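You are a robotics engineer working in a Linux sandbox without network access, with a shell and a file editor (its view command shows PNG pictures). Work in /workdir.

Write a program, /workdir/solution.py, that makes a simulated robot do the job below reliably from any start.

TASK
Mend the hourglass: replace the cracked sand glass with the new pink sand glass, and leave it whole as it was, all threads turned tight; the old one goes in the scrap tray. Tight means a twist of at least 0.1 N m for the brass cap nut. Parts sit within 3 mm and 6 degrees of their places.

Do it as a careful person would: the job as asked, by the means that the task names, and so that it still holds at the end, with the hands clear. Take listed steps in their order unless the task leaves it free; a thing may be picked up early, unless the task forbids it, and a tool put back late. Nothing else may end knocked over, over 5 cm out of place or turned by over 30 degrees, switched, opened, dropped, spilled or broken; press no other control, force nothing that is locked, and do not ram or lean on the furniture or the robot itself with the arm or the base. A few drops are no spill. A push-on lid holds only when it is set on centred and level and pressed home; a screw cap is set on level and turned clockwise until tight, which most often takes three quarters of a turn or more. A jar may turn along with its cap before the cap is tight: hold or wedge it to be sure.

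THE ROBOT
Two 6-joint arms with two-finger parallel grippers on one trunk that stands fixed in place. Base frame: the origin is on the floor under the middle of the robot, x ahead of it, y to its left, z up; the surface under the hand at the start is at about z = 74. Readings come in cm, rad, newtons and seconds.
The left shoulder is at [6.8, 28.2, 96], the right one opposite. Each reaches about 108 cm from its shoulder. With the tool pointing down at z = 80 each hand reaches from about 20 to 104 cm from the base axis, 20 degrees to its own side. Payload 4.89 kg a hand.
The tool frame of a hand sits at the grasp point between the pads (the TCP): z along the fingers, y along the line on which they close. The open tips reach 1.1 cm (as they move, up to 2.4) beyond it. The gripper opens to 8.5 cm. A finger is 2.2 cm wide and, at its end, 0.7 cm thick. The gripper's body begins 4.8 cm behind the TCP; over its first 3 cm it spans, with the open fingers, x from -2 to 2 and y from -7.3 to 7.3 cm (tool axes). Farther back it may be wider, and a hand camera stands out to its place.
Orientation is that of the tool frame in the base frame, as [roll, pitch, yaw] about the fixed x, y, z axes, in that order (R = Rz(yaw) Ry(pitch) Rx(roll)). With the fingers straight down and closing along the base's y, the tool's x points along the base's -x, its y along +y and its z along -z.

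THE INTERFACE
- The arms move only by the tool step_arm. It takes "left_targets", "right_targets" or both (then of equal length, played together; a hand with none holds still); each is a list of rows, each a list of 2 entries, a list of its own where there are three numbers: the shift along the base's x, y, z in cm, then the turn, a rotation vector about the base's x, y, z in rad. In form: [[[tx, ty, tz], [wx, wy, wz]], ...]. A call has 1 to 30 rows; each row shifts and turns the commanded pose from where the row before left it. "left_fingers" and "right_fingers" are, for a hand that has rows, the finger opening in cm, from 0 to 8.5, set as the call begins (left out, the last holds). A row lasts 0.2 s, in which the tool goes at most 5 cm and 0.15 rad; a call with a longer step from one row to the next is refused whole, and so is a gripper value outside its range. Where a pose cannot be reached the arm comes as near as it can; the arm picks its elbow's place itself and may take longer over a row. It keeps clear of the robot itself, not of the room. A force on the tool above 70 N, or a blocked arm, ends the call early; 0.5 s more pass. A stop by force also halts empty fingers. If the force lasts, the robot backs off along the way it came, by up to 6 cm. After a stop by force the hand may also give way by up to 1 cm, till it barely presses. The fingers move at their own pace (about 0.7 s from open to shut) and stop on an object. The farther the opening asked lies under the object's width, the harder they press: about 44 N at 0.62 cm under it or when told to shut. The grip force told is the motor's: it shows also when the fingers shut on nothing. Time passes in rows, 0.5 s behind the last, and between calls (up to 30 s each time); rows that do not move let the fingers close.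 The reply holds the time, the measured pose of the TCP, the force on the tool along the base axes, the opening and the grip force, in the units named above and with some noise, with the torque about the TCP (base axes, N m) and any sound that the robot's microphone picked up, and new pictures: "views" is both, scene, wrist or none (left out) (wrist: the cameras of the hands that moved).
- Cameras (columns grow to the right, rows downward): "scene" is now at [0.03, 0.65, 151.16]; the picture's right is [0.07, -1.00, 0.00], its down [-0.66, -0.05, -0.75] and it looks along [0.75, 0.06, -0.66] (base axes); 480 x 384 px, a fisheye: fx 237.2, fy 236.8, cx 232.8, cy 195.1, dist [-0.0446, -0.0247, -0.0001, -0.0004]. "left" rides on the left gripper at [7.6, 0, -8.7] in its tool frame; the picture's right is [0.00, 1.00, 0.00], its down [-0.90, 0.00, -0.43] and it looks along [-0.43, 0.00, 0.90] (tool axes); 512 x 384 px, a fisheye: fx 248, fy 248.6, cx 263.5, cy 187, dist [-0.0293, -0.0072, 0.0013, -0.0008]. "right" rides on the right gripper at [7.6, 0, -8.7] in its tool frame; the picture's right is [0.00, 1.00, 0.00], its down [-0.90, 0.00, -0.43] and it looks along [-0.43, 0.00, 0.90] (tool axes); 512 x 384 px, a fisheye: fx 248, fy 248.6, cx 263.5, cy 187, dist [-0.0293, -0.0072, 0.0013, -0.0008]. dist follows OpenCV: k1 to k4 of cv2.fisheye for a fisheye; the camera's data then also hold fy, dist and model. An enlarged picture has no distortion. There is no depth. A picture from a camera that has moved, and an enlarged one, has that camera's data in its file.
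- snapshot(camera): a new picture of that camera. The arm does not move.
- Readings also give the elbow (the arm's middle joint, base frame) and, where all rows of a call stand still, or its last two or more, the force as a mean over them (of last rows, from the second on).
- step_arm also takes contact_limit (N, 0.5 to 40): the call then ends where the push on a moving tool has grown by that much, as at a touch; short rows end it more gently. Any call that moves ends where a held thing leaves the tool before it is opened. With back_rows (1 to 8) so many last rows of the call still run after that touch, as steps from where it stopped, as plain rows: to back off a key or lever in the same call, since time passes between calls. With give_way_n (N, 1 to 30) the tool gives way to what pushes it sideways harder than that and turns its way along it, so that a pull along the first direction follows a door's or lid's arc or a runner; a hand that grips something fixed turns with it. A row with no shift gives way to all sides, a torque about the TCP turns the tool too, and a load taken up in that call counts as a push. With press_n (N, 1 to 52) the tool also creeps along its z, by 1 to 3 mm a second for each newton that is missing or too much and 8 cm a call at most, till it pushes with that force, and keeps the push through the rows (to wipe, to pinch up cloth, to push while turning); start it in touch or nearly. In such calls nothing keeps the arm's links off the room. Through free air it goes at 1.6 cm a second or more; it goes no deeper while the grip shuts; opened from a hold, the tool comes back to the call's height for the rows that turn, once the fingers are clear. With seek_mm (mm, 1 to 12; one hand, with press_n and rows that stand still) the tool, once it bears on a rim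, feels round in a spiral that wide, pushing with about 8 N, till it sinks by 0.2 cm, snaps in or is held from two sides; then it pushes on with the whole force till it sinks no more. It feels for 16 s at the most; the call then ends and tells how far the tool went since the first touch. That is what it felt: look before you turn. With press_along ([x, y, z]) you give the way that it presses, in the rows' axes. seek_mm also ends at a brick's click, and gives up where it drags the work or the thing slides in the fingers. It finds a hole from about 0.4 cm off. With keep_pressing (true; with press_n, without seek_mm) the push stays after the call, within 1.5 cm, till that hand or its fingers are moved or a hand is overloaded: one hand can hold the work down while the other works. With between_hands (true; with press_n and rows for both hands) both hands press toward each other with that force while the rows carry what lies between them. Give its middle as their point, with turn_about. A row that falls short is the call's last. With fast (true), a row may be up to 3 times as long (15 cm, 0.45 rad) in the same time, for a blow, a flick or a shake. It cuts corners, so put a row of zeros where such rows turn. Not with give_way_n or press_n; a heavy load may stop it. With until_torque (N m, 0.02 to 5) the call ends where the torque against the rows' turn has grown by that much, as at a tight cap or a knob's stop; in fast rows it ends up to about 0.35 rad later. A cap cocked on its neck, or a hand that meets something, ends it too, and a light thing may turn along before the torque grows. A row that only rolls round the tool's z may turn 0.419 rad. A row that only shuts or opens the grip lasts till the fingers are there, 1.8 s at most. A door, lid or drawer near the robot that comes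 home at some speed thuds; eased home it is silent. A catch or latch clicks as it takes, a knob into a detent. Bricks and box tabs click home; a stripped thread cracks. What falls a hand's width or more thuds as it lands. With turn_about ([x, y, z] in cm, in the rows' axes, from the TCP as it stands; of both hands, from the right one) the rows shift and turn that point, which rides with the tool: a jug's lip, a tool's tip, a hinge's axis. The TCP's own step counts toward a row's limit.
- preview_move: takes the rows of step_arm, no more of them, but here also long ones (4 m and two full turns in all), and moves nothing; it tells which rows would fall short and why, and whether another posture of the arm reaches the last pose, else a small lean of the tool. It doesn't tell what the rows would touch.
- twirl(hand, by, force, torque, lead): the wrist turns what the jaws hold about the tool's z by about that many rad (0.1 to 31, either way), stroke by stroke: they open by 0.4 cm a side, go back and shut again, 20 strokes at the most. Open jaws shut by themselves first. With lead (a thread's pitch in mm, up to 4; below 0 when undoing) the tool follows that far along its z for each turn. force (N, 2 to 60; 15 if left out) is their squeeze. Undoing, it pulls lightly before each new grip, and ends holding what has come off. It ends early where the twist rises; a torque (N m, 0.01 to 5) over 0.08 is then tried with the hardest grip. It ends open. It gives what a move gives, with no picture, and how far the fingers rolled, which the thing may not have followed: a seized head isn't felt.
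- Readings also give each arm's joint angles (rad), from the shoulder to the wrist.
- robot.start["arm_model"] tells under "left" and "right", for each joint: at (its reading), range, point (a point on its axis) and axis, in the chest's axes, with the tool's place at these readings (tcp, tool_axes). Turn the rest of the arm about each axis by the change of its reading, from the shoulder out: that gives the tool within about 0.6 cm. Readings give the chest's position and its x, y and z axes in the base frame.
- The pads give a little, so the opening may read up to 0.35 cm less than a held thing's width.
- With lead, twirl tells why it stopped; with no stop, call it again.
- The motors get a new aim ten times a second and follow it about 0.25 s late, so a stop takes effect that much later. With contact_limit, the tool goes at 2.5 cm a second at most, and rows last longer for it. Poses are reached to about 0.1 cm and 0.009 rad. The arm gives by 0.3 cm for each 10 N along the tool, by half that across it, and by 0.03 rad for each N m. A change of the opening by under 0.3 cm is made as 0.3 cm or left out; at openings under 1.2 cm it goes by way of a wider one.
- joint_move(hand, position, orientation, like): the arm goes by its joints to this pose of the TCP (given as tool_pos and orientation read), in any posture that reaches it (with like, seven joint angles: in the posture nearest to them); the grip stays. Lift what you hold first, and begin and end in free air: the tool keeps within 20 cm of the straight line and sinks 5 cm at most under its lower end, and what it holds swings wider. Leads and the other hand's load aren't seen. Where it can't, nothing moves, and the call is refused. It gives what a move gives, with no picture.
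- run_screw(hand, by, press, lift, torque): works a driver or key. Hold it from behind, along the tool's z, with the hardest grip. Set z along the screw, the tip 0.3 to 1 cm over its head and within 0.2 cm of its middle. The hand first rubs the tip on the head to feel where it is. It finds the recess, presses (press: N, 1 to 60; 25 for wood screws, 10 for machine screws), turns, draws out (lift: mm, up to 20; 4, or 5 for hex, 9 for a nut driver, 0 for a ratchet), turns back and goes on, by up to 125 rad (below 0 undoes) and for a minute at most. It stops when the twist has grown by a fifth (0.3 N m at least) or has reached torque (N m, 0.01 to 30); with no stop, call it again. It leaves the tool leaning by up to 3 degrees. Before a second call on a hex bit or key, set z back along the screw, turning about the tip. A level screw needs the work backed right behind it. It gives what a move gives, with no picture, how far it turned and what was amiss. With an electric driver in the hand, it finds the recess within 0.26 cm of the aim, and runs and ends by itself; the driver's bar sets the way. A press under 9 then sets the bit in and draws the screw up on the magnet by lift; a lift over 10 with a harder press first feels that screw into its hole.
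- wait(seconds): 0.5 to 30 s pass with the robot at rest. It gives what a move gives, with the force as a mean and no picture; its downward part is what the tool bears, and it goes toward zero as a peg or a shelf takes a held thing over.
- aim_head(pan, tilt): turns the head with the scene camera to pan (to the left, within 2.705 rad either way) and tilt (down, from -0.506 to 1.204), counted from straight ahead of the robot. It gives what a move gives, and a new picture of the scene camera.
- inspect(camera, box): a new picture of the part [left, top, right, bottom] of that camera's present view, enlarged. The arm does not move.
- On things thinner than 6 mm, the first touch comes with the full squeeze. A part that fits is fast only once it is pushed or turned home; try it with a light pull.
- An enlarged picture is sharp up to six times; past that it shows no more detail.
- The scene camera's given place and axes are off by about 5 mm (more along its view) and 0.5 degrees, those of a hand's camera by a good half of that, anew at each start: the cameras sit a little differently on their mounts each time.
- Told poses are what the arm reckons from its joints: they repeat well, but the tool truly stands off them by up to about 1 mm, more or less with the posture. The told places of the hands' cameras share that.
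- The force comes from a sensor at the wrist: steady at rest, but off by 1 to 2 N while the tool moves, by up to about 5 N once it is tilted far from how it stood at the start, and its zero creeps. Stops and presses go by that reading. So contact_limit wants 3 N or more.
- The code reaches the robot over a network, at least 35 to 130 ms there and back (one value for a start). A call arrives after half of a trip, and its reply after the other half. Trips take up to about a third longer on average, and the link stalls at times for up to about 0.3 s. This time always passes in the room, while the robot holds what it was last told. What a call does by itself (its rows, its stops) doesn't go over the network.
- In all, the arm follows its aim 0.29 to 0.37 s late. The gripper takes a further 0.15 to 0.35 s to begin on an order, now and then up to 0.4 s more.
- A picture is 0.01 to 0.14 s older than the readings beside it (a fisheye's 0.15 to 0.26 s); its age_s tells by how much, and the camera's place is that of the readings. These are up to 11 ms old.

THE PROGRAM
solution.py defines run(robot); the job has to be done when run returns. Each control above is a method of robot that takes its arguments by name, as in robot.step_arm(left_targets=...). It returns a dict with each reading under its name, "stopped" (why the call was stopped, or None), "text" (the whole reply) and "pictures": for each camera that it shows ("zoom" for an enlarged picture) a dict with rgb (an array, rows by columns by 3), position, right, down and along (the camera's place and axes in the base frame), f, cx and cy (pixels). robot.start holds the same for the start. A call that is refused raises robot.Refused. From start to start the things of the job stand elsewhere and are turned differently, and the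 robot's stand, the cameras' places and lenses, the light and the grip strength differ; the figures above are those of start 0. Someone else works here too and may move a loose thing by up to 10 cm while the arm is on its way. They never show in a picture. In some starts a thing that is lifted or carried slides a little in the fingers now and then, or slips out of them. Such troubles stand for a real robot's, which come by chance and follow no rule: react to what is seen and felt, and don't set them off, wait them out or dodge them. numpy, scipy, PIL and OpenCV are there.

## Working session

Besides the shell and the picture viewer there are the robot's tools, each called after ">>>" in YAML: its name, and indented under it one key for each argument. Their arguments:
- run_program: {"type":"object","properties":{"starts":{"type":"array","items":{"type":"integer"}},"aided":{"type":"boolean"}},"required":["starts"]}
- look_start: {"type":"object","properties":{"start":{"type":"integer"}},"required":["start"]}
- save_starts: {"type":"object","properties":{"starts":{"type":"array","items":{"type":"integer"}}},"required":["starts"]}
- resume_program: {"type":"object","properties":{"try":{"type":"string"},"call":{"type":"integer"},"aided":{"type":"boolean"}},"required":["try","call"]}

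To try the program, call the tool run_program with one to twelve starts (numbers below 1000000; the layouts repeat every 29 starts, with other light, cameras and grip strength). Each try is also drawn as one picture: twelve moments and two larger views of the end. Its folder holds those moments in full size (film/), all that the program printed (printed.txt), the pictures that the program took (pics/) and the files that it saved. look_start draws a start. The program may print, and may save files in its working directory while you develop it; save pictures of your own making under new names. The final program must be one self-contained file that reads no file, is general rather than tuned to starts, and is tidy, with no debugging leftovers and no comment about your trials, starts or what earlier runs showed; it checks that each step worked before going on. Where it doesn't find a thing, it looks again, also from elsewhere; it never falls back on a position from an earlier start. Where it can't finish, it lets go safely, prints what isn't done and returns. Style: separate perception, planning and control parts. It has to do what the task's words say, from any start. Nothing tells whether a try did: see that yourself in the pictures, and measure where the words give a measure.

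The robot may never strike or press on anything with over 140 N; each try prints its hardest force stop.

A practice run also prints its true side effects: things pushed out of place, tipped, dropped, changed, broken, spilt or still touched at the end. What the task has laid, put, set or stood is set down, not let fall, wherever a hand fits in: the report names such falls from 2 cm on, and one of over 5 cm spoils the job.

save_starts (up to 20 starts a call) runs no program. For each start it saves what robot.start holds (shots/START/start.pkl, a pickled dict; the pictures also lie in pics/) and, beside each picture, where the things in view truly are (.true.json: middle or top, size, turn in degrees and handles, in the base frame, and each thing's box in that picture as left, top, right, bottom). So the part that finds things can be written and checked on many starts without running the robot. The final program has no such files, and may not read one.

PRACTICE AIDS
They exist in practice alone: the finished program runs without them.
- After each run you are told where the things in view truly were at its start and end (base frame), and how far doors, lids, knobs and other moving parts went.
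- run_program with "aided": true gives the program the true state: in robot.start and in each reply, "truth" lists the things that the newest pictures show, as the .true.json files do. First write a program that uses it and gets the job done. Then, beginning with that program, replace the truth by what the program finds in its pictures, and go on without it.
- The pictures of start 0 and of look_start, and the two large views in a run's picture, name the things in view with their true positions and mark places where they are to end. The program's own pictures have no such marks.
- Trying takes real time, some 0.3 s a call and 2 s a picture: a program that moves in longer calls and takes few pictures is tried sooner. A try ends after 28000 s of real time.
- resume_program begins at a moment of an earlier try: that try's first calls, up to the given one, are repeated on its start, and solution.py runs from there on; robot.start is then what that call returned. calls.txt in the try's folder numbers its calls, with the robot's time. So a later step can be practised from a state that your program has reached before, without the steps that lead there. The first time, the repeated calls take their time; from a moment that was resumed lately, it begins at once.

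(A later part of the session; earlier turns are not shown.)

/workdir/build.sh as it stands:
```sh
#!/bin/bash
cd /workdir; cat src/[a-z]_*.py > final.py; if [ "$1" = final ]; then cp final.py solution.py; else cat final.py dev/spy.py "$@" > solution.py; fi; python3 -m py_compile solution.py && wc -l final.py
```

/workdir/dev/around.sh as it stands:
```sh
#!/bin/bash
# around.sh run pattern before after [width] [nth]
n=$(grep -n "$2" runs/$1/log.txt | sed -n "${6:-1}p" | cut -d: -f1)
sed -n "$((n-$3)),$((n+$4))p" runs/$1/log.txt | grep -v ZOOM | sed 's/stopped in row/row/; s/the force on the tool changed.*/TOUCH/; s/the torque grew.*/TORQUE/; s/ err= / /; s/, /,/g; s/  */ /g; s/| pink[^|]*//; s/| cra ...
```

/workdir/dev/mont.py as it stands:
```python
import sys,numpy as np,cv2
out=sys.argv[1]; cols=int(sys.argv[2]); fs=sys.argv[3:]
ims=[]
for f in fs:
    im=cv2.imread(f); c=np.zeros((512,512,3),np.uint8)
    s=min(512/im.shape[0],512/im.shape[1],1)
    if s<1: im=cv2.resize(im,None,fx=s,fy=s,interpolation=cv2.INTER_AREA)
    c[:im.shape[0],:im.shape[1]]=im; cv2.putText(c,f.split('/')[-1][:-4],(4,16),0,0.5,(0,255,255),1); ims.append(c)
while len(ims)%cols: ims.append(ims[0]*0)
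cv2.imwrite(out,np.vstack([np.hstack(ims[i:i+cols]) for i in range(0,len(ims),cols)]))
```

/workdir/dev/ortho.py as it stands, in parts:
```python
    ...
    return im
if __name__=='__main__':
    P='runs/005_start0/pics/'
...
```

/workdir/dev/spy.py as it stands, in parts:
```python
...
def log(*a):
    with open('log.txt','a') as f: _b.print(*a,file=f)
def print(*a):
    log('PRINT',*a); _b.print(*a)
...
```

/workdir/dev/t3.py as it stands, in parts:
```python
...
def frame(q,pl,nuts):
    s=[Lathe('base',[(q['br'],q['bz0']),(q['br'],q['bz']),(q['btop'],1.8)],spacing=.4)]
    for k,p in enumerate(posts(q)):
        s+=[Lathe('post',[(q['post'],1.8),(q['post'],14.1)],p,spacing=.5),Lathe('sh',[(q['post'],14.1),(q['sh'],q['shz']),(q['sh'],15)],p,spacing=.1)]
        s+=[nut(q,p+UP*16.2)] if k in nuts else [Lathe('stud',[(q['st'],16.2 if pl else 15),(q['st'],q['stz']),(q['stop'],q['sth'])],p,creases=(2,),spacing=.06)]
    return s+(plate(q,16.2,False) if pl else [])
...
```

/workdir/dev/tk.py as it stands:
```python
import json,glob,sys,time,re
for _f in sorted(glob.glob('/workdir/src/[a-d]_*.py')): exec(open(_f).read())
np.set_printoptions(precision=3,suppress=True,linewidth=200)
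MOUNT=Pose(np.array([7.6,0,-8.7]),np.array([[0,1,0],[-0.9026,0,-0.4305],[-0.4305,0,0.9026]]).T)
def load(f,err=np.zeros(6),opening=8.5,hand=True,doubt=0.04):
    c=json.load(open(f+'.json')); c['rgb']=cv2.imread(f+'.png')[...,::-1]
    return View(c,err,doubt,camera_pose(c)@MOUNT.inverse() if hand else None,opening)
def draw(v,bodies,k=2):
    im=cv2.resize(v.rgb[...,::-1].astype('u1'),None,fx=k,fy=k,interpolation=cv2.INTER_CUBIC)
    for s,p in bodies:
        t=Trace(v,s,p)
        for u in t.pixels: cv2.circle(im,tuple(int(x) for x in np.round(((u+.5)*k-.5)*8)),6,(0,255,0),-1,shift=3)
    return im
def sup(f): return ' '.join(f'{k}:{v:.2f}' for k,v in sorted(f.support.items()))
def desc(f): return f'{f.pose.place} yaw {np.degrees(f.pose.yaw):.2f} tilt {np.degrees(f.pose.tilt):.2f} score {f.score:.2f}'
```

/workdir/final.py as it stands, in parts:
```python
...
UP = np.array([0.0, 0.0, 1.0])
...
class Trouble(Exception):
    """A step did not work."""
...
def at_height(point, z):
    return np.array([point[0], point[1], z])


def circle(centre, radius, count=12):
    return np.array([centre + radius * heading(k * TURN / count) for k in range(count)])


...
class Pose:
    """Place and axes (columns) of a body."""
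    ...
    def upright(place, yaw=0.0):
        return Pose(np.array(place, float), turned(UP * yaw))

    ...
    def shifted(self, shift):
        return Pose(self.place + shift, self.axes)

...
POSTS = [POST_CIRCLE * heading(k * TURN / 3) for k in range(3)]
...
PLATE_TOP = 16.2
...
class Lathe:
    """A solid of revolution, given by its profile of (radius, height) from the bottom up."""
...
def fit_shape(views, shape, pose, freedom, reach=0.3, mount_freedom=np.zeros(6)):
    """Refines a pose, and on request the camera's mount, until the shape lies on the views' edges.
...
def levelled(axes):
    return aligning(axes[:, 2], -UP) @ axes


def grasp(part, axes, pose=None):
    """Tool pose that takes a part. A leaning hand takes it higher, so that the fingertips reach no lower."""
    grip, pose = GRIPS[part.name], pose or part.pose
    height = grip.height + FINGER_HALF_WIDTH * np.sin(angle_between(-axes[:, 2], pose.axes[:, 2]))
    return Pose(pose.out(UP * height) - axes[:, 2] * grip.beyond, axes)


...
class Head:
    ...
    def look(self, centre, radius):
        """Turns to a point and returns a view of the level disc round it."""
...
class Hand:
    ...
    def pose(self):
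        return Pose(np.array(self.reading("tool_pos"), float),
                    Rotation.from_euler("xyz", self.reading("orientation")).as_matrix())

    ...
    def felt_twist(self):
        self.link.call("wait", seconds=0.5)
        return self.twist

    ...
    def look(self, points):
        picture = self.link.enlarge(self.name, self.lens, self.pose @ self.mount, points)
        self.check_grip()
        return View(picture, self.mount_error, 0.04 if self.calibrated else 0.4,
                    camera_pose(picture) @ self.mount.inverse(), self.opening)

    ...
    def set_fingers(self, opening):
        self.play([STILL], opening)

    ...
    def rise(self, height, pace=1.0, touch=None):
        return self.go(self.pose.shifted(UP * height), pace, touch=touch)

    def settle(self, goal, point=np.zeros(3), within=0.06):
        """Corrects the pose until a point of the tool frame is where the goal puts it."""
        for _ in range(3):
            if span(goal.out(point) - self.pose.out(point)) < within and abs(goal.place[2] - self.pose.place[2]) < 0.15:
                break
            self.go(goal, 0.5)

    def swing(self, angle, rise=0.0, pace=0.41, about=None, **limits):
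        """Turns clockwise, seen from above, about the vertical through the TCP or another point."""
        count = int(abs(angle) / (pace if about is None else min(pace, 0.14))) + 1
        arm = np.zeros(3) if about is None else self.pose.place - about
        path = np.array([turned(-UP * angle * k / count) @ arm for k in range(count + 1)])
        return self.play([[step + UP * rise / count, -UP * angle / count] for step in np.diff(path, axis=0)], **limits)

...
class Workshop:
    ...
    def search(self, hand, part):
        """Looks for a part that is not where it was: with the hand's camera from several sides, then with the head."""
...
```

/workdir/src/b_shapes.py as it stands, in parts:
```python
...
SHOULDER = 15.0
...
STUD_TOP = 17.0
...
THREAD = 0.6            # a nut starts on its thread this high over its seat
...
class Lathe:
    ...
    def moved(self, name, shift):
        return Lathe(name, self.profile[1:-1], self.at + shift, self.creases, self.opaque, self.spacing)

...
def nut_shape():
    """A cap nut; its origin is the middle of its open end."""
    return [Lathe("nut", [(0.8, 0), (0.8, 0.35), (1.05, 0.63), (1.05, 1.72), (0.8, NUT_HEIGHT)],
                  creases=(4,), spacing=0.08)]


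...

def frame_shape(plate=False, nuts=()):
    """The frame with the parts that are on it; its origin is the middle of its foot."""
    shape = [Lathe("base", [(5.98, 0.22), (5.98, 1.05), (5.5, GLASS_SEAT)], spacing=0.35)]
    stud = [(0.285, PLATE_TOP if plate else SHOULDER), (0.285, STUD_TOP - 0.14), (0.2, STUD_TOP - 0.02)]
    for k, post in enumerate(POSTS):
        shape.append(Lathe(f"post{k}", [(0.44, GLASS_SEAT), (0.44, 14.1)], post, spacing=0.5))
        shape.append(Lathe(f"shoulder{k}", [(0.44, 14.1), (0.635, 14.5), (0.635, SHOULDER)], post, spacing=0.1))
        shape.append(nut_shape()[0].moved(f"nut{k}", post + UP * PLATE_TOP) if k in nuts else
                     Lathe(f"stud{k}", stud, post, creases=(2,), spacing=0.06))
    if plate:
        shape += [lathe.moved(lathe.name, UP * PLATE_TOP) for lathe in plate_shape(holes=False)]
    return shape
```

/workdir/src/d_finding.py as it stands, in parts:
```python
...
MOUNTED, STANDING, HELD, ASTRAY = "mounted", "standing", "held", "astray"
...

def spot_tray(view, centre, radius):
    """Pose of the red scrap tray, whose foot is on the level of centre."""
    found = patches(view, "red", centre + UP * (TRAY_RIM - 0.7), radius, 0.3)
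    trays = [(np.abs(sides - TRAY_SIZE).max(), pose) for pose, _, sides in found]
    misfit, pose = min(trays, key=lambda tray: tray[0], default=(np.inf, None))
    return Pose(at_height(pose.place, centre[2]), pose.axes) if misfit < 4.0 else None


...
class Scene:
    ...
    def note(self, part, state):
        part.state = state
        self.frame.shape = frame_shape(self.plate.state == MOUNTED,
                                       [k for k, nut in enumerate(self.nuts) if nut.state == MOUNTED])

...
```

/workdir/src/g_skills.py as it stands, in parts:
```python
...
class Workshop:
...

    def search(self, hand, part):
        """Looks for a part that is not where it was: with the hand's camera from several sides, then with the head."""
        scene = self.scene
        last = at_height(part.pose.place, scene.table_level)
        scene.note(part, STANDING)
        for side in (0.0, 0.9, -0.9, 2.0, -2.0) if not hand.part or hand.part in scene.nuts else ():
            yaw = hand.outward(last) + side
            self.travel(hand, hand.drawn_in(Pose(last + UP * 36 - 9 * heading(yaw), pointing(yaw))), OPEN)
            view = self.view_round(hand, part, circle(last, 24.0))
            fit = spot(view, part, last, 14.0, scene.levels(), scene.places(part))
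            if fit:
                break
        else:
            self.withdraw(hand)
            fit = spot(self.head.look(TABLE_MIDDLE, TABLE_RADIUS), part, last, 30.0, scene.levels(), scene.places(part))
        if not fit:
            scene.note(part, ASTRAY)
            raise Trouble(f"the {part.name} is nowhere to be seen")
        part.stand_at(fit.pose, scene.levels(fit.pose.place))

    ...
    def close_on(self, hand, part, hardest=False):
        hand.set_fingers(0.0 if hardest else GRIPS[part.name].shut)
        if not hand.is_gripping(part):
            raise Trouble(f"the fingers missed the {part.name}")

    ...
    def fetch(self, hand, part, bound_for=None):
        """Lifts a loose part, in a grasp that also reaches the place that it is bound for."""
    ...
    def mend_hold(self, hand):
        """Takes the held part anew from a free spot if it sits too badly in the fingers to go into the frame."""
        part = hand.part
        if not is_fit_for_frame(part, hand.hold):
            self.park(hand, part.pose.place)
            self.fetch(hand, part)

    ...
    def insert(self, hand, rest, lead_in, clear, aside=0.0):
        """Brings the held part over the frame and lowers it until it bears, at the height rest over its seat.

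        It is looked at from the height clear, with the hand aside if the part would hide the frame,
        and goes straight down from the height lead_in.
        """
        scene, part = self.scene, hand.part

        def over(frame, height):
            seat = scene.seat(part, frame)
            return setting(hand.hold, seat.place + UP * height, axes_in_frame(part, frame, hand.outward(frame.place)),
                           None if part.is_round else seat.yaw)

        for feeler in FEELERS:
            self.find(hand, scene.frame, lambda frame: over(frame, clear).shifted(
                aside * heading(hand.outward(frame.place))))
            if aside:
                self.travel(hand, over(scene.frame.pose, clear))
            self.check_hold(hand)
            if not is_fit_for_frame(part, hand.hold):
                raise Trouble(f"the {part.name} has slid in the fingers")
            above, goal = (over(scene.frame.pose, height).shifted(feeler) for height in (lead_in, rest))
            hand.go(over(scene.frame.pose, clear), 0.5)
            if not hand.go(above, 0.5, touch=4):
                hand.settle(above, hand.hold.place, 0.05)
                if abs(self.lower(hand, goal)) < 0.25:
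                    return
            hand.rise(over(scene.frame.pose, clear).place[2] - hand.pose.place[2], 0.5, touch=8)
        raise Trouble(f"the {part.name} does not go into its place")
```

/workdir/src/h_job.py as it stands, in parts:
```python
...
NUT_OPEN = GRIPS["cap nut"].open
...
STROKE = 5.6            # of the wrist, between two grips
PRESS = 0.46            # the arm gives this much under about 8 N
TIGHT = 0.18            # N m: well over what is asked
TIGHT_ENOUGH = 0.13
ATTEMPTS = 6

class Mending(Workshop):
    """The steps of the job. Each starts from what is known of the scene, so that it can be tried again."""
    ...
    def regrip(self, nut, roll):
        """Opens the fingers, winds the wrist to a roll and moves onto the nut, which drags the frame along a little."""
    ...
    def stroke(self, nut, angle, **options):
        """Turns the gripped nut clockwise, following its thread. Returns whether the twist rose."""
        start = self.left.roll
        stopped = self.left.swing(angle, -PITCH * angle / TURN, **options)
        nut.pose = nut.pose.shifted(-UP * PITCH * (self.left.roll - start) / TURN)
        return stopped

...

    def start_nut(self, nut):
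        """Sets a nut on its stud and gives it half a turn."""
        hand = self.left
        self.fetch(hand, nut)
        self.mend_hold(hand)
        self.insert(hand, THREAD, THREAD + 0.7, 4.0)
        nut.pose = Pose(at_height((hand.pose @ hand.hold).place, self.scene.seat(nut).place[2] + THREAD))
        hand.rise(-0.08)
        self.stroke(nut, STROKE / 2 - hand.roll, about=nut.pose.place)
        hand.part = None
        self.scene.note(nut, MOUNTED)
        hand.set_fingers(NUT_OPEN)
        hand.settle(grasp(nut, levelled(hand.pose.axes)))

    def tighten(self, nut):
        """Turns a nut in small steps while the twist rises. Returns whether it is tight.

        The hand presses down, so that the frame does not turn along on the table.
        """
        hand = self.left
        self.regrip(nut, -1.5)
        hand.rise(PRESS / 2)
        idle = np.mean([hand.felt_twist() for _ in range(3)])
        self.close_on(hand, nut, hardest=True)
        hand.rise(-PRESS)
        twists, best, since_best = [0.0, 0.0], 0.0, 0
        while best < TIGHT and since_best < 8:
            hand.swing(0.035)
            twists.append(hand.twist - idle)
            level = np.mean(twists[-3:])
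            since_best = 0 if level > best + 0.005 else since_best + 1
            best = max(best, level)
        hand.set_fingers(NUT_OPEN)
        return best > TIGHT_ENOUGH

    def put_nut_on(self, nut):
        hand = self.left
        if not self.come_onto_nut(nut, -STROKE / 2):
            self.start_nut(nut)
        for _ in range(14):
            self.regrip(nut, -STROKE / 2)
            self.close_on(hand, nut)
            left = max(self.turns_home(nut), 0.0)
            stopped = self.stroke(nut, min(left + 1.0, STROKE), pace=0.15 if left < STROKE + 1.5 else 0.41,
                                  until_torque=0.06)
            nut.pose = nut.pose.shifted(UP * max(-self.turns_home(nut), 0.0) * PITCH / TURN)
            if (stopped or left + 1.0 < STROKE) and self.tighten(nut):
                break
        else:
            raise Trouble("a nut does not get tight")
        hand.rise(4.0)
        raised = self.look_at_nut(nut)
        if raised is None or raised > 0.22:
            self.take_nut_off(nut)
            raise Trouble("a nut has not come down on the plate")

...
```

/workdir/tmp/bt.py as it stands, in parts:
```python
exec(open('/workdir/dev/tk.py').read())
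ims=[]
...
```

View /tmp/m.png

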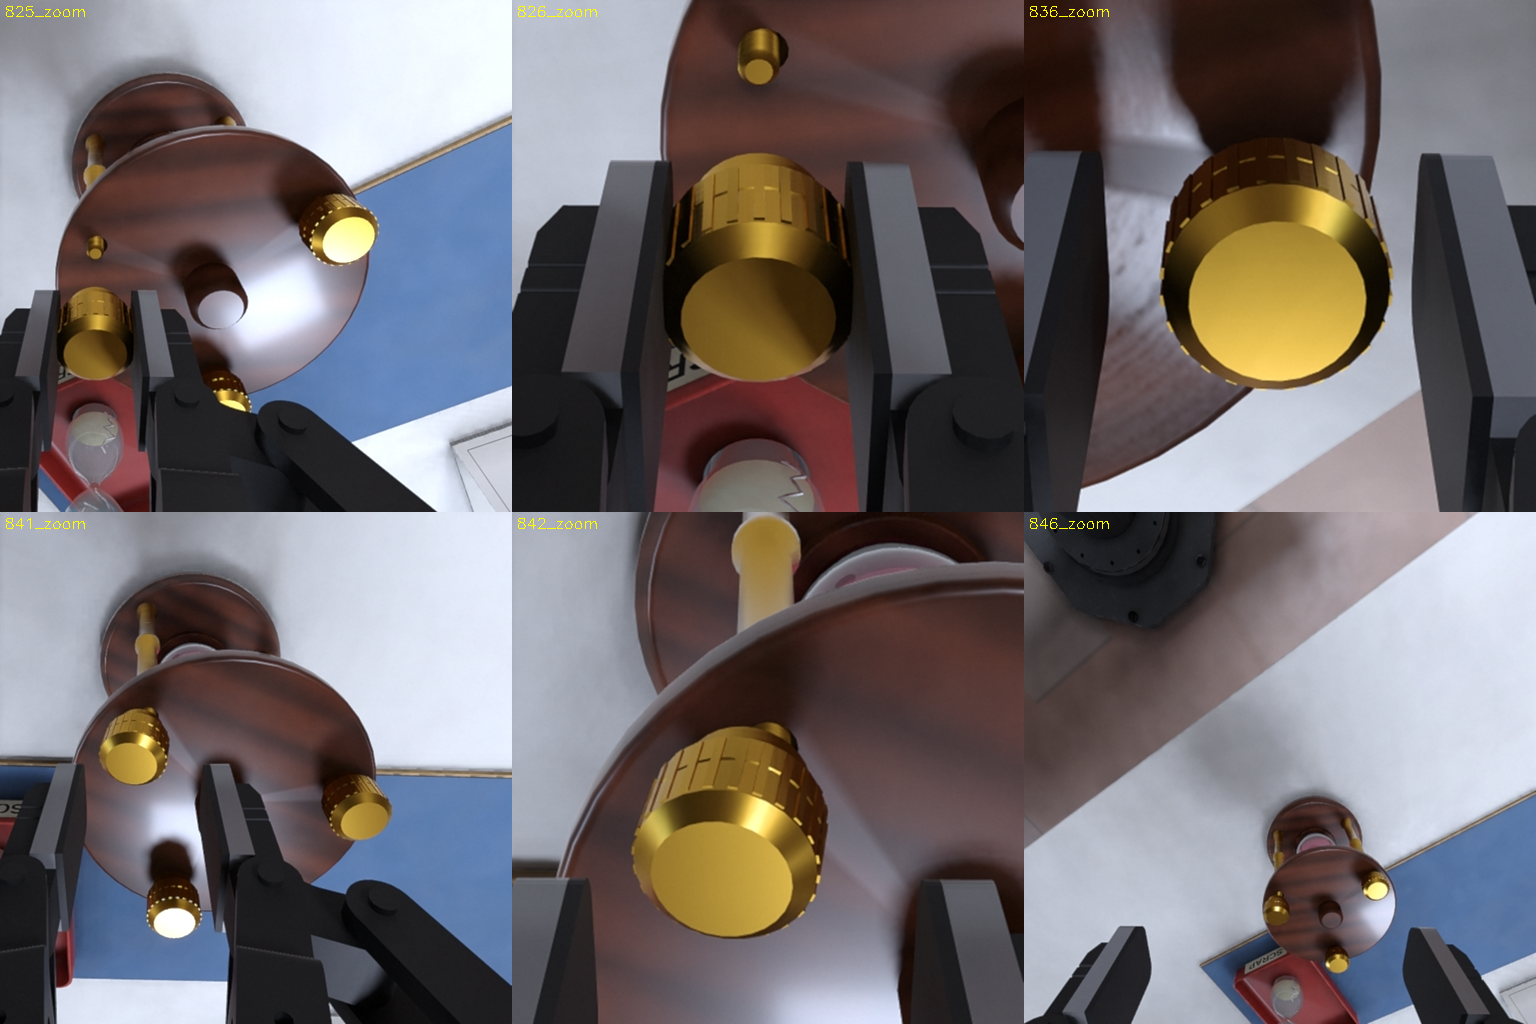

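```bash
cd /workdir && cat > dev/st1.py <<'EOF'
exec(open('/workdir/dev/tk.py').read())
import os
def zooms(run):
    files=sorted(glob.glob(f'runs/{run}/pics/*_zoom.png'),key=lambda f:int(os.path.basename(f).split('_')[0]))
    L=open(f'runs/{run}/log.txt').read().split('\n')
    idx=[i for i,l in enumerate(L) if ' ZOOM ' in l]
    assert len(idx)==len(files),(len(idx),len(files))
    return L,dict(zip(idx,[f[:-4] for f in files]))
def vec(s): return np.array([float(x) for x in s.replace(',',' ').split()])
if __name__=='__main__':
  stud=[Lathe('stud',[(0.285,0),(0.285,0.66),(0.2,0.78)],creases=(2,),spacing=0.04)]
  for run in sys.argv[1:]:
    L,Z=zooms(run); err={}
    cam=None
    for i,l in enumerate(L):
        if ' ZOOM ' in l: cam=re.search(r"'camera': '(\w+)'",l).group(1); last=i
        m=re.search(r'err=\[(.*?)\]',l)
        if m: err[cam]=vec(m.group(1))
        if l.startswith('== STEP'): step=l
        if 'FIT base' in l: fb=l
        if 'HOLD cap nut' in l and 'screw' in step and 'insert.go' in L[i+1]:
            k=int(step.split()[4])-1
            p=vec(re.search(r'\[(.*?)\]',fb).group(1)); yaw=np.radians(float(fb.split('yaw ')[1].split()[0]))
            seat=Pose.upright([p[0],p[1],p[2]],yaw)@Pose(POSTS[k]+UP*PLATE_TOP)
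            v=load(Z[last],err['left'],2.07)
            fs=[fit_shape([v],stud,seat.shifted(s),np.array([.3,.3,.02,.002,.002,0]),0.25) for s in [np.zeros(3),*circle(np.zeros(3),0.15,4)]]
            f=max(fs,key=lambda f:f.score)
            nxt=next(x for x in L[i:] if 'FIT nut' in x)
            print(run,k,'seat',seat.place,'d',(f.pose.place-seat.place),'s',[round(x.score,2) for x in fs],f.points,'later',vec(re.search(r'\[(.*?)\]',nxt).group(1))[:2]-f.pose.place[:2],os.path.basename(Z[last]))
EOF
python dev/st1.py 018_start1 018_start2 021_start7 021_start8 021_start9 021_start10 021_start11
```

```text
018_start1 0 seat [70.707  8.787 90.18 ] d [ 0.061 -0.036  0.   ] s [np.float64(0.5), np.float64(0.51), np.float64(0.5), np.float64(0.49), np.float64(0.49)] 107 later [0.042 0.02 ] 541_zoom
018_start1 1 seat [62.531 11.518 90.22 ] d [-0.092  0.083 -0.   ] s [np.float64(0.52), np.float64(0.12), np.float64(0.51), np.float64(0.49), np.float64(0.51)] 107 later [-0.209 -0.071] 654_zoom
018_start1 2 seat [63.104  4.183 90.16 ] d [-0.003 -0.003  0.001] s [np.float64(0.4), np.float64(0.41), np.float64(0.39), np.float64(0.42), np.float64(0.42)] 107 later [-0.271 -0.15 ] 760_zoom
018_start2 0 seat [70.633  1.668 90.22 ] d [-0.023 -0.007 -0.   ] s [np.float64(0.6), np.float64(0.61), np.float64(0.6), np.float64(0.6), np.float64(0.6)] 107 later [0.11 0.15] 544_zoom
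018_start2 1 seat [63.828  5.877 90.19 ] d [ 0.011 -0.008  0.   ] s [np.float64(0.67), np.float64(0.66), np.float64(0.66), np.float64(0.66), np.float64(0.66)] 107 later [-0.049  0.221] 646_zoom
018_start2 2 seat [63.62  -1.298 90.2  ] d [-0.007 -0.007  0.   ] s [np.float64(0.57), np.float64(0.57), np.float64(0.57), np.float64(0.57), np.float64(0.57)] 107 later [-0.063 -0.035] 770_zoom
021_start7 0 seat [67.047 -2.037 90.13 ] d [0.02  0.002 0.001] s [np.float64(0.41), np.float64(0.4), np.float64(0.4), np.float64(0.44), np.float64(0.42)] 107 later [ 0.083 -0.115] 532_zoom
021_start7 1 seat [60.049  0.985 90.1  ] d [ 0.001  0.04  -0.001] s [np.float64(0.61), np.float64(0.61), np.float64(0.61), np.float64(0.61), np.float64(0.6)] 107 later [-0.22  -0.095] 652_zoom
021_start7 2 seat [60.411 -7.284 90.09 ] d [-0.023  0.011  0.001] s [np.float64(0.49), np.float64(0.49), np.float64(0.49), np.float64(0.49), np.float64(0.48)] 107 later [-0.088 -0.127] 799_zoom
021_start8 0 seat [70.983  9.69  90.23 ] d [-0.006 -0.044 -0.   ] s [np.float64(0.57), np.float64(0.57), np.float64(0.57), np.float64(0.57), np.float64(0.57)] 107 later [0.113 0.104] 535_zoom
021_start8 1 seat [64.364 12.579 90.05 ] d [-0.047  0.067  0.   ] s [np.float64(0.6), np.float64(0.6), np.float64(0.6), np.float64(0.6), np.float64(0.6)] 107 later [0.023 0.184] 698_zoom
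021_start8 2 seat [65.13   5.601 90.2  ] d [-0.099  0.002 -0.   ] s [np.float64(0.63), np.float64(0.14), np.float64(0.63), np.float64(0.63), np.float64(0.63)] 107 later [ 0.099 -0.153] 808_zoom
021_start9 0 seat [70.066  7.515 90.22 ] d [ 0.01  -0.043  0.   ] s [np.float64(0.56), np.float64(0.55), np.float64(0.55), np.float64(0.56), np.float64(0.55)] 107 later [0.055 0.088] 544_zoom
021_start9 1 seat [63.045 11.042 90.2  ] d [-0.01   0.002 -0.   ] s [np.float64(0.57), np.float64(0.58), np.float64(0.57), np.float64(0.57), np.float64(0.58)] 107 later [0.115 0.146] 662_zoom
021_start9 2 seat [62.981  3.961 90.22 ] d [-0.04  -0.009 -0.001] s [np.float64(0.56), np.float64(0.56), np.float64(0.56), np.float64(0.56), np.float64(0.57)] 107 later [ 0.079 -0.102] 902_zoom
021_start10 0 seat [72.26   4.466 90.19 ] d [-0.03   0.009 -0.   ] s [np.float64(0.59), np.float64(0.6), np.float64(0.6), np.float64(0.59), np.float64(0.59)] 107 later [ 0.211 -0.144] 549_zoom
021_start10 1 seat [67.995  9.408 90.15 ] d [0.008 0.076 0.   ] s [np.float64(0.62), np.float64(0.62), np.float64(0.62), np.float64(0.61), np.float64(0.61)] 107 later [0.017 0.077] 666_zoom
021_start10 2 seat [65.533  2.306 90.21 ] d [-0.164  0.085 -0.   ] s [np.float64(0.59), np.float64(0.11), np.float64(0.59), np.float64(0.59), np.float64(0.12)] 107 later [ 0.282 -0.361] 826_zoom
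021_start11 0 seat [66.564 -1.97  90.23 ] d [ 0.037 -0.043  0.   ] s [np.float64(0.46), np.float64(0.47), np.float64(0.46), np.float64(0.46), np.float64(0.46)] 107 later [0.078 0.222] 523_zoom
021_start11 1 seat [59.535  2.804 90.22 ] d [ 0.028 -0.015 -0.   ] s [np.float64(0.47), np.float64(0.47), np.float64(0.46), np.float64(0.46), np.float64(0.47)] 107 later [-0.222  0.171] 649_zoom
021_start11 2 seat [59.763 -3.52  90.22 ] d [ 0.019 -0.005  0.   ] s [np.float64(0.49), np.float64(0.48), np.float64(0.49), np.float64(0.48), np.float64(0.48)] 107 later [-0.262  0.026] 767_zoom
```

```bash
cd /workdir && python - <<'EOF'
import re
def sub(path,a,b):
    s=open(path).read(); assert s.count(a)==1,(path,a,s.count(a)); open(path,'w').write(s.replace(a,b))
sub('src/b_shapes.py','''def frame_shape(plate=False, nuts=()):''','''def stud_shape(height):
    """The threaded end of a post, so far as it stands out over the origin."""
    return [Lathe("stud", [(0.285, 0), (0.285, height - 0.14), (0.2, height - 0.02)], creases=(2,), spacing=0.05)]


def frame_shape(plate=False, nuts=()):''')
sub('src/b_shapes.py','''    stud = [(0.285, PLATE_TOP if plate else SHOULDER), (0.285, STUD_TOP - 0.14), (0.2, STUD_TOP - 0.02)]
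''','''    bare = PLATE_TOP if plate else SHOULDER
''')
sub('src/b_shapes.py','''        shape.append(nut_shape()[0].moved(f"nut{k}", post + UP * PLATE_TOP) if k in nuts else
                     Lathe(f"stud{k}", stud, post, creases=(2,), spacing=0.06))
''','''        shape.append(nut_shape()[0].moved(f"nut{k}", post + UP * PLATE_TOP) if k in nuts else
                     stud_shape(STUD_TOP - bare)[0].moved(f"stud{k}", post + UP * bare))
''')
sub('src/d_finding.py','''def spot_tray(view''','''def stud_offset(view, seat):
    """How far from a nut's seat its bare stud really is, which the plate's loose fit hides. None if it is not seen."""
    freedom = np.array([0.3, 0.3, 0.02, 0.002, 0.002, 0.0])
    fit = max((fit_shape([view], stud_shape(STUD_TOP - PLATE_TOP), seat.shifted(shift), freedom, 0.25)
               for shift in (np.zeros(3), *circle(np.zeros(3), 0.18, 6))), key=lambda fit: fit.score)
    return at_height(fit.pose.place - seat.place, 0.0) if fit.score > 0.3 else None


def spot_tray(view''')
sub('src/g_skills.py','''                raise Trouble(f"the {part.name} has slid in the fingers")
''','''                raise Trouble(f"the {part.name} has slid in the fingers")
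            if part in scene.nuts:
                self.measure_stud(hand, scene.seat(part))
''')
sub('src/g_skills.py','''    def search(self, hand, part):''','''    def measure_stud(self, hand, seat):
        offset = stud_offset(hand.look(circle(seat.place, 1.0)), seat)
        if offset is not None:
            self.scene.frame.pose = self.scene.frame.pose.shifted(offset)

    def search(self, hand, part):''')
s=open('src/h_job.py').read()
a=s.index('    def start_nut'); b=s.index('    def put_nut_on')
s=s[:a]+'''    def start_nut(self, nut):
        """Sets a nut on its stud and gives it half a turn, after which a light pull must not lift it."""
        hand = self.left
        self.fetch(hand, nut)
        self.mend_hold(hand)
        for _ in range(3):
            self.insert(hand, THREAD, THREAD + 0.7, 4.0)
            nut.pose = Pose(at_height((hand.pose @ hand.hold).place, self.scene.seat(nut).place[2] + THREAD))
            hand.rise(-0.08)
            self.stroke(nut, STROKE / 2 - hand.roll, about=nut.pose.place)
            if hand.rise(0.6, 0.05, touch=3):
                break
            hand.rise(2.0)
        else:
            raise Trouble("a nut does not catch its thread")
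        hand.part = None
        self.scene.note(nut, MOUNTED)
        hand.set_fingers(NUT_OPEN)
        hand.settle(grasp(nut, levelled(hand.pose.axes)))

    def twist_to(self, nut, aim):
        """Turns a nut slowly through one knurl, or until its twist has reached an aim. Returns whether it has.

        The hand presses down, so that the frame does not turn along on the table.
        """
        hand = self.left
        self.regrip(nut, -1.5)
        hand.rise(PRESS / 2)
        idle = np.mean([hand.felt_twist() for _ in range(3)])
        self.close_on(hand, nut, hardest=True)
        hand.rise(-PRESS)
        reached = hand.swing(0.56, pace=0.019, until_torque=max(0.03, aim + idle - hand.felt_twist()))
        if reached:
            hand.swing(0.03)
        hand.set_fingers(NUT_OPEN)
        return reached

    def tighten(self, nut):
        """If a nut bears on the plate, turns it as tight as the fingers can. Returns whether that is tight enough."""
        return self.twist_to(nut, SEATED) and any(self.twist_to(nut, aim) for aim in TIGHT)

'''+s[b:]
s=s.replace('''TIGHT = 0.18            # N m: well over what is asked
TIGHT_ENOUGH = 0.13
''','''SEATED = 0.08           # N m
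TIGHT = (0.22, 0.2, 0.18, 0.17, 0.16, 0.15, 0.15, 0.14, 0.14)       # N m, all well over the 0.1 that is asked
''')
open('src/h_job.py','w').write(s)
EOF
cat >> dev/spy.py <<'EOF'
_so=stud_offset
def stud_offset(*a):
    r=_so(*a); log('   STUD',r); return r
_tt=Mending.twist_to
def tt(self,nut,aim):
    r=_tt(self,nut,aim); log('   TWIST',aim,r); return r
Mending.twist_to=tt
EOF
./build.sh && python -c "import solution"
```

```text
1634 final.py
```

>>> run_program:
  starts: [10,12,13]
  aided: true

```text
start 10: the program ran to its end; ended at 1499 s after 890 calls; force stops 0; side effects: none; picture: runs/024_start10/film.png
truly, at the start (base frame, cm): hourglass frame middle [86.5, 10.4, 83.2], turned -91.0 degrees; pink sand glass middle [92.8, 23.3, 81.2], turned -91.0 degrees; hourglass end plate middle [86.5, 10.4, 90.7], turned -91.0 degrees; brass cap nut middle [91.2, 10.3, 91.9], turned -91.0 degrees; brass cap nut middle [84.3, 14.6, 91.9], turned -91.0 degrees; cracked sand glass middle [86.5, 10.4, 83.0], turned -91.0 degrees; scrap tray top [89.0, -9.6, 75.1], turned -91.0 degrees
truly, at the end (base frame, cm): hourglass frame middle [86.6, 10.5, 83.2], turned -91.0 degrees; pink sand glass middle [86.7, 10.5, 83.0], turned -141.0 degrees; hourglass end plate middle [86.7, 10.5, 90.7], turned -91.0 degrees; brass cap nut middle [91.3, 10.4, 91.9], turned 153.0 degrees; brass cap nut middle [84.3, 14.6, 91.9], turned 171.0 degrees; brass cap nut middle [84.2, 6.4, 91.9], turned -166.0 degrees; cracked sand glass middle [86.3, -10.1, 81.6], turned -131.0 degrees; scrap tray top [89.0, -9.6, 75.1], turned -91.0 degrees
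The hourglass is mended.

start 12: the program ran to its end; ended at 1311 s after 810 calls; force stops 0; side effects: none; picture: runs/024_start12/film.png
truly, at the start (base frame, cm): hourglass frame middle [82.5, -1.7, 83.2], turned -88.0 degrees; pink sand glass middle [87.9, 11.6, 81.2], turned -88.0 degrees; hourglass end plate middle [82.5, -1.7, 90.7], turned -88.0 degrees; brass cap nut middle [87.2, -1.5, 91.9], turned -88.0 degrees; brass cap nut middle [80.0, 2.3, 91.9], turned -88.0 degrees; brass cap nut middle [80.3, -5.8, 91.9], turned -88.0 degrees; cracked sand glass middle [82.5, -1.7, 83.0], turned -88.0 degrees; scrap tray top [86.3, -21.5, 75.1], turned -88.0 degrees
truly, at the end (base frame, cm): hourglass frame middle [63.7, -0.1, 82.5], turned -69.0 degrees; pink sand glass middle [63.8, -0.2, 82.3], turned -111.0 degrees; hourglass end plate middle [63.8, -0.2, 90.0], turned -69.0 degrees; brass cap nut middle [68.1, 1.5, 91.2], turned 156.0 degrees; brass cap nut middle [64.2, 16.5, 75.0], turned -113.0 degrees; brass cap nut middle [67.5, 22.0, 75.0], turned -129.0 degrees; cracked sand glass middle [84.9, -22.4, 81.6], turned -134.0 degrees; scrap tray top [86.3, -21.5, 75.1], turned -88.0 degrees
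Trouble in 'screw nut 2 tight': the cap nut has left the fingers.
Trouble in 'screw nut 2 tight': the cap nut cannot be made out.
Trouble in 'screw nut 2 tight': the cap nut cannot be made out.
Trouble in 'screw nut 2 tight': the cap nut cannot be made out.
Trouble in 'screw nut 2 tight': the cap nut cannot be made out.
Trouble in 'screw nut 2 tight': the cap nut cannot be made out.
Not done: screw nut 2 tight, screw nut 3 tight, put the hourglass back, clear the hands.

start 13: the program ran to its end; ended at 1409 s after 857 calls; force stops 0; side effects: none; picture: runs/024_start13/film.png
truly, at the start (base frame, cm): hourglass frame middle [80.7, 5.6, 83.2], turned -90.0 degrees; pink sand glass middle [86.7, 18.6, 81.2], turned -90.0 degrees; hourglass end plate middle [80.7, 5.6, 90.7], turned -90.0 degrees; brass cap nut middle [78.3, 9.7, 91.9], turned -90.0 degrees; brass cap nut middle [78.3, 1.5, 91.9], turned -90.0 degrees; cracked sand glass middle [80.7, 5.6, 83.0], turned -90.0 degrees; scrap tray top [83.7, -14.4, 75.1], turned -90.0 degrees
truly, at the end (base frame, cm): hourglass frame middle [80.8, 5.6, 83.2], turned -90.0 degrees; pink sand glass middle [80.8, 5.6, 83.0], turned -133.0 degrees; hourglass end plate middle [80.9, 5.6, 90.7], turned -90.0 degrees; brass cap nut middle [85.5, 5.6, 91.9], turned 152.0 degrees; brass cap nut middle [78.4, 9.6, 91.9], turned 166.0 degrees; brass cap nut middle [78.4, 1.5, 91.9], turned 176.0 degrees; cracked sand glass middle [82.0, -14.9, 81.6], turned -125.0 degrees; scrap tray top [83.7, -14.4, 75.1], turned -90.0 degrees
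The hourglass is mended.
```

```bash
cd /workdir; dev/around.sh 024_start12 "PRINT" 22 30 260; grep -h "TWIST\|STUD" runs/024_start1[03]/log.txt | tr '\n' ' '
```

```text
 FIT nut [68.05 1.51 90.25] yaw 21.6 tilt 0.1 d=[ 0. 0.02 -0.27] s=0.59 w=3.2 nut:0.59
 FIT nut [68.04 1.51 90.26] yaw 21.6 tilt 0.1 d=[-0. 0.02 -0.56] s=0.59 w=3.2 nut:0.59
 NUTHEIGHT 0.01728371699005038
== STEP screw nut 2 tight 915.6
[586] travel.cross.go l t=917.9 p=[68.09,1.49,99.06] tilt=[-2. 1.] q6=0.4 F=[-0.8,0.2,-0.8] Mz=-0.01 w=3.2 g=0.0 
[587] travel.cross.go l t=919.8 p=[60.43,22.0,98.96] tilt=[ 7. -1.] q6=-0.234 F=[-1.0,0.1,0.1] Mz=0.0 w=3.2 g=0.2 
[588] find.travel.go l t=925.5 p=[60.55,21.95,86.23] tilt=[-3. 5.] q6=-0.23 F=[-1.2,0.2,0.0] Mz=0.0 w=3.2 g=0.1 
[589] find.travel.go l t=928.1 p=[60.39,21.98,81.29] tilt=[-0. -6.] q6=-0.236 F=[-0.5,0.0,0.7] Mz=0.01 w=3.2 g=0.1 
 T frame [63.7,-0.1,82.5] -69.0 0 | plate [63.8,-0.2,90.0] -69.0 0 | nut [68.1,1.5,91.2] 156.0 0 | nut [60.5,22.0,75.0] -161.0 0 | nut [67.5,22.0,75.0] -129.0 0 
 FIT nut [60.47 21.97 74.01] yaw -155.5 tilt 0.0 d=[ 0. -0.01 -0.01] s=0.70 w=3.2 nut:0.70
[592] fetch.take.go l t=930.1 p=[60.5,21.95,81.2] tilt=[-0. -6.] q6=-0.236 F=[-1.1,-0.1,0.4] Mz=0.02 w=3.2 g=0.1 
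[593] fetch.take.go l t=932.5 p=[60.47,21.99,76.79] tilt=[-0. -6.] q6=-0.236 F=[-0.5,0.1,0.5] Mz=-0.01 w=3.2 g=0.2 
[594] take.close_on.set_fingers l t=933.9 p=[60.48,21.99,76.8] tilt=[-2. -7.] q6=-0.236 F=[-0.3,-0.2,0.3] Mz=0.0 w=2.08 g=16.3 
[595] fetch.rise.go l t=935.6 p=[60.47,21.93,78.46] tilt=[-0. -6.] q6=-0.234 F=[-0.7,-0.5,-0.7] Mz=-0.02 w=2.08 g=15.8 
 T frame [63.7,-0.1,82.5] -69.0 0 | plate [63.8,-0.2,90.0] -69.0 0 | nut [68.1,1.5,91.2] 156.0 0 | nut [60.5,21.9,76.7] -161.0 0 | nut [67.5,22.0,75.0] -129.0 0 
 FIT nut [60.42 21.87 75.62] yaw -155.5 tilt 0.2 d=[-0.04 -0.04 -0.06] s=0.75 w=2.08 nut:0.75
 FIT nut [60.42 21.87 75.62] yaw -155.5 tilt 0.2 d=[-0.04 -0.04 -0.06] s=0.74 w=2.08 nut:0.74
 HOLD cap nut shift [-0.01 -0.05 0.07] turn [ 0.06 -0.17 -0.02] at [-0. -0.07 1.68]
[598] travel.cross.go l t=938.5 p=[60.46,21.93,88.4] tilt=[-4. -5.] q6=-0.234 F=[-0.3,0.3,-0.3] Mz=-0.02 w=1.68 g=0.0 STOP row 6 (left hand): the held thing left the tool; the commanded pose is now the measured one 
TB check_grip < play < go < cross < travel < find < insert < start_nut < put_nut_on < st
PRINT Trouble in 'screw nut 2 tight': the cap nut has left the fingers.
[599] free_fingers.set_fingers l t=939.7 p=[60.46,21.94,88.38] tilt=[-4. -5.] q6=-0.234 F=[-0.3,0.0,-0.4] Mz=-0.02 w=3.6 g=0.0 
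== STEP screw nut 2 tight 939.7
[600] travel.cross.go l t=940.9 p=[60.46,21.96,99.05] tilt=[-4. -5.] q6=-0.234 F=[-0.8,0.1,-0.6] Mz=-0.01 w=3.6 g=0.1 
[601] travel.cross.go l t=942.6 p=[59.94,2.62,99.02] tilt=[-2. 4.] q6=0.431 F=[-1.0,0.5,0.0] Mz=-0.01 w=3.2 g=0.0 
[602] find.travel.go l t=944.0 p=[60.0,2.73,96.98] tilt=[-2. -1.] q6=0.428 F=[-0.9,-0.3,0.0] Mz=0.0 w=3.2 g=0.0 
 T frame [63.7,-0.1,82.5] -69.0 0 | plate [63.8,-0.2,90.0] -69.0 0 | nut [68.1,1.5,91.2] 156.0 0 | nut [64.2,16.5,75.0] -113.0 90 | nut [67.5,22.0,75.0] -129.0 0 
 FIT base [63.63 -0.18 74.01] yaw 20.7 tilt 0.0 d=[-0.05 0.06 -0.01] s=0.56 w=3.2 base:0.48 knob:0.24 nut0:0.66 plate:0.48 post1:0.31 post2:0.64 stud1:0.64 stud2:0.60
 T frame [63.7,-0.1,82.5] -69.0 0 | plate [63.8,-0.2,90.0] -69.0 0 | nut [68.1,1.5,91.2] 156.0 0 | nut [64.2,16.5,75.0] -113.0 90 | nut [67.5,22.0,75.0] -129.0 0 
 FIT nut [59.99 2.8 90.21] yaw 20.7 tilt 0.0 d=[-0. 0. -0.01] s=0.02 w=3.2 nut:0.02
 FIT nut [59.99 2.8 90.52] yaw 20.7 tilt 0.0 d=[-0. 0. -0.] s=0.01 w=3.2 nut:0.01
 FIT nut [59.99 2.8 90.83] yaw 20.7 tilt 0.0 d=[0. 0. 0.01] s=0.02 w=3.2 nut:0.02
 NUTHEIGHT None
[606] travel.cross.go l t=946.3 p=[60.01,2.72,98.95] tilt=[-2. -1.] q6=0.428 F=[-0.5,0.5,-0.6] Mz=-0.01 w=3.2 g=0.1 
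[607] travel.cross.go l t=948.3 p=[51.98,24.96,109.99] tilt=[ 5. -6.] q6=-0.278 F=[-0.5,0.2,-0.1] Mz=-0.01 w=8.53 g=0.0 
 T frame [63.7,-0.1,82.5] -69.0 0 | plate [63.8,-0.2,90.0] -69.0 0 | nut [68.1,1.5,91.2] 156.0 0 | nut [64.2,16.5,75.0] -113.0 90 | nut [67.5,22.0,75.0] -129.0 0 
 FIT nut [63.9 16.52 74.02] yaw -0.0 tilt 0.0 d=[-0.07 0.02 0. ] s=0.62 w=8.53 nut:0.62
 FIT nut [67.41 21.93 74.02] yaw -0.0 tilt 0.0 d=[ 0.08 -0.03 0. ] s=0.73 w=8.53 nut:0.73
 FIT nut [63.63 16.68 74.72] yaw -0.0 tilt 0.0 d=[-0.01 -0.07 0. ] s=0.63 w=8.53 nut:0.63
 FIT nut [67.06 22.02 74.72] yaw -0.0 tilt 0.0 d=[0.13 0.06 0. ] s=0.74 w=8.53 nut:0.74
[611] travel.cross.go l t=952.1 p=[63.69,16.66,99.02] tilt=[1. 3.] q6=-0.216 F=[-1.1,0.4,0.3] Mz=0.0 w=3.2 g=0.2 
[612] find.travel.go l t=957.8 p=[63.62,16.71,86.38] tilt=[ 1. -8.] q6=-0.22 F=[-1.1,0.9,0.7] Mz=-0.01 w=3.2 g=0.0 
[613] find.travel.go l t=960.5 p=[63.67,16.68,81.19] tilt=[-7. 2.] q6=-0.216 F=[-1.2,0.1,0.4] Mz=0.0 w=3.2 g=0.0 
 T frame [63.7,-0.1,82.5] -69.0 0 | plate [63.8,-0.2,90.0] -69.0 0 | nut [68.1,1.5,91.2] 156.0 0 | nut [64.2,16.5,75.0] -113.0 90 | nut [67.5,22.0,75.0] -129.0 0 
 FIT nut [63.88 16.62 74.02] yaw 0.0 tilt 0.0 d=[ 0.25 -0.06 -0. ] s=0.20 w=3.2 nut:0.20
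 FIT nut [63.69 16.7 74.02] yaw 0.0 tilt 0.0 d=[-0.03 0.01 -0. ] s=0.23 w=3.2 nut:0.23
 FIT nut [63.82 16.64 74.3 ] yaw 0.0 tilt 4.0 d=[ 0.1 -0.05 0.28] s=0.21 w=3.2 nut:0.21
   STUD [-0.03  0.03  0.  ]    TWIST 0.08 True    TWIST 0.22 True    STUD [0.02 0.02 0.  ]    TWIST 0.08 True    TWIST 0.22 True    STUD [-0.15  0.13  0.  ]    TWIST 0.08 False    TWIST 0.08 False    TWIST 0.08 True    TWIST 0.22 True    STUD [-0.09  0.09  0.  ]    TWIST 0.08 False    TWIST 0.08 True    TWIST 0.22 False    TWIST 0.2 True    STUD [-0.04  0.02  0.  ]    TWIST 0.08 True    TWIST 0.22 True    STUD [-0.15  0.09  0.  ]    TWIST 0.08 False    TWIST 0.08 True    TWIST 0.22 True 
```

```bash
cd /workdir && ls runs/023_start9/pics | grep png | tr '\n' ' '; cat dev/x5.py | head -80; ls runs/023_start9; cat runs/023_start9/printed.txt | cut -c1-200 | head -40
```

```text
650_left.png 651_zoom.png 659_left.png 660_zoom.png 669_left.png 670_zoom.png 678_left.png 679_zoom.png 687_left.png 688_zoom.png 696_left.png 697_zoom.png 710_right.png 711_zoom.png 720_right.png 721_zoom.png 730_right.png 731_zoom.png 741_right.png 742_zoom.png import numpy as np
from scipy.spatial.transform import Rotation as Ro
def run(robot):
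    S=[[0,0,0],[0,0,0]]; last=dict(robot.start); D=np.diag([-1.,1,-1])
    def call(h,rows,f=None,**k):
        a={h+'_targets':rows,**k}
        if f is not None: a[h+'_fingers']=f
        r=robot.step_arm(**a); last.update(r)
        x=[l for l in r['text'].split('\n') if 'heard' in l]
        if x: print('   ',x)
        return r
    def go(h,p,f=None,yaw=None,pace=4.):
        d=np.array(p,float)-last[h+'_tool_pos']; w=np.zeros(3)
        if yaw is not None: w=Ro.from_matrix(Ro.from_rotvec([0,0,yaw]).as_matrix()@D@Ro.from_euler('xyz',last[h+'_orientation']).as_matrix().T).as_rotvec()
        n=int(max(np.linalg.norm(d)/pace,np.linalg.norm(w)/0.14))+1; call(h,[[(d/n).tolist(),(w/n).tolist()]]*n,f)
    def truth(name,h):
        robot.wait(seconds=3); r=robot.snapshot(camera=h); T=[t for t in r['truth'] if name in t['name'] and t['centre'][2]<88]
        if not T or len(T)<(2 if name=='nut' else 1): T=[t for t in robot.snapshot(camera='scene')['truth'] if name in t['name'] and t['centre'][2]<88]
        return T
    h='left'; go(h,[70.3,7.5,101],3.2); go(h,[60,28,104],3.2,0.); c=np.array([62.4,29.4,75.]); other=np.array([69.4,29,75])
    for i,v in enumerate((0,2,0,1,2,0.5)):
        go(h,[c[0],c[1],84],4.0); go(h,[c[0],c[1],76.75],pace=1.); call(h,[S],1.7); go(h,[58,24,95])
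        call(h,[[[0,v,0],[0,0,0]]]*4,3.2); at=np.round(last['left_tool_pos']); go(h,[55,30,106],8.5)
        T=sorted(truth('nut',h),key=lambda t:-np.linalg.norm(np.array(t['centre'])-other)); t=T[0]; print('nut v',v*5,'hand',at,t['centre'],t.get('yaw'),t.get('tilt'))
        c=np.array(t['centre']); robot.inspect(camera='left',box=[136,40,396,300])
        if len(T)<2 or c[2]<74.5 or np.hypot(c[0]-66,c[1]-7)<14: c,other=other,c
    go(h,[46,38,110]); h='right'; go(h,[60,-30,104],5.9,0.4); go(h,[83.5,-13.8,100]); go(h,[83.5,-13.8,86.4],pace=1.); call(h,[S],4.2); go(h,[83.5,-13.8,94]); c=np.array([60,-25.,0])
    for z in (2,5,10,17):
        go(h,[60,-25,94]); go(h,[60,-25,85.3+z]); call(h,[[[0,-1,0],[0,0,0]]]*4,6.5); go(h,[55,-27,110],8.5); t=truth('cracked',h)[0]; print('glass from',z,t['centre'],t.get('yaw'),t.get('tilt')); c=t['centre']
        robot.inspect(camera='right',box=[136,40,396,300])
        if t['tilt']>20: break
        go(h,[c[0],c[1],100],5.9); go(h,[c[0],c[1],85.3],pace=1.); call(h,[S],4.2)
calls.txt
film
film.png
pics
printed.txt
solution.py
    ['heard: thud']
nut v 0 hand [58. 24. 95.] [69.8, 35.8, 75.0] -96.0 90
    ['heard: thud']
nut v 10 hand [58. 32. 95.] [57.6, 25.8, 75.0] -117.0 90
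    ['heard: thud']
    ['heard: thud, thud, thud']
nut v 0 hand [58. 24. 95.] [1.4, -32.4, 1.0] -81.0 90
    ['heard: thud']
nut v 5 hand [58. 28. 95.] [58.3, 25.0, 75.0] 168.0 0
    ['heard: thud']
nut v 10 hand [58. 32. 95.] [58.0, 27.2, 75.0] 144.0 0
    ['heard: thud']
nut v 2.5 hand [58. 26. 95.] [77.0, 10.0, 75.7] -26.0 180
glass from 2 [59.9, -25.3, 80.5] -124.0 0
glass from 5 [59.9, -26.0, 80.5] -123.0 0
    ['heard: thud']
glass from 10 [60.0, -25.6, 80.5] -120.0 0
    ['heard: thud']
glass from 17 [60.1, -26.9, 80.5] -114.0 0
```

```bash
cd /workdir && ls runs/021_start6/pics | grep png | tail -22 | tr '\n' ' '; echo; ls runs/024_start12/pics | grep png | tail -12 | tr '\n' ' '; grep "  T " runs/021_start6/log.txt | tail -2 | cut -c1-300
```

```text
431_zoom.png 434_zoom.png 440_zoom.png 446_zoom.png 448_scene.png 450_zoom.png 453_zoom.png 456_zoom.png 459_zoom.png 462_zoom.png 468_zoom.png 474_zoom.png 476_scene.png 478_zoom.png 481_zoom.png 484_zoom.png 487_zoom.png 490_zoom.png 495_zoom.png 502_zoom.png 504_scene.png 506_zoom.png 
807_zoom.png 811_zoom.png 818_zoom.png 822_zoom.png 828_zoom.png 832_zoom.png 838_zoom.png 842_zoom.png 848_zoom.png 852_zoom.png 859_zoom.png 863_zoom.png    T frame [62.3, 10.5, 82.5] -85.0 0 | pink [87.1, 22.8, 81.2] -89.0 0 | plate [60.6, 0.4, 80.0] -179.0 90 | nut [53.1, 32.0, 75.0] 150.0 0 | nut [60.1, 32.4, 75.0] 154.0 0 | nut [66.7, 33.4, 75.0] -156.0 0 | cracked [62.3, 10.5, 82.3] -85.0 0 | tray [84.5, -10.2, 75.1] -89.0 None | board [84.2, 9.
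   T frame [62.3, 10.5, 82.5] -85.0 0 | pink [87.1, 22.8, 81.2] -89.0 0 | plate [60.6, 0.4, 80.0] -179.0 90 | nut [53.1, 32.0, 75.0] 150.0 0 | nut [60.1, 32.4, 75.0] 154.0 0 | nut [66.7, 33.4, 75.0] -156.0 0 | cracked [62.3, 10.5, 82.3] -85.0 0 | tray [84.5, -10.2, 75.1] -89.0 None
```

```bash
cd /workdir && P=runs/021_start6/pics; Q=runs/024_start12/pics; python dev/mont.py /tmp/m.png 3 $P/481_zoom.png $P/484_zoom.png $P/487_zoom.png $P/490_zoom.png $Q/859_zoom.png $Q/863_zoom.png runs/023_start9/pics/697_zoom.png runs/023_start9/pics/651_zoom.png $P/506_zoom.png
```

```text
(no output)
```

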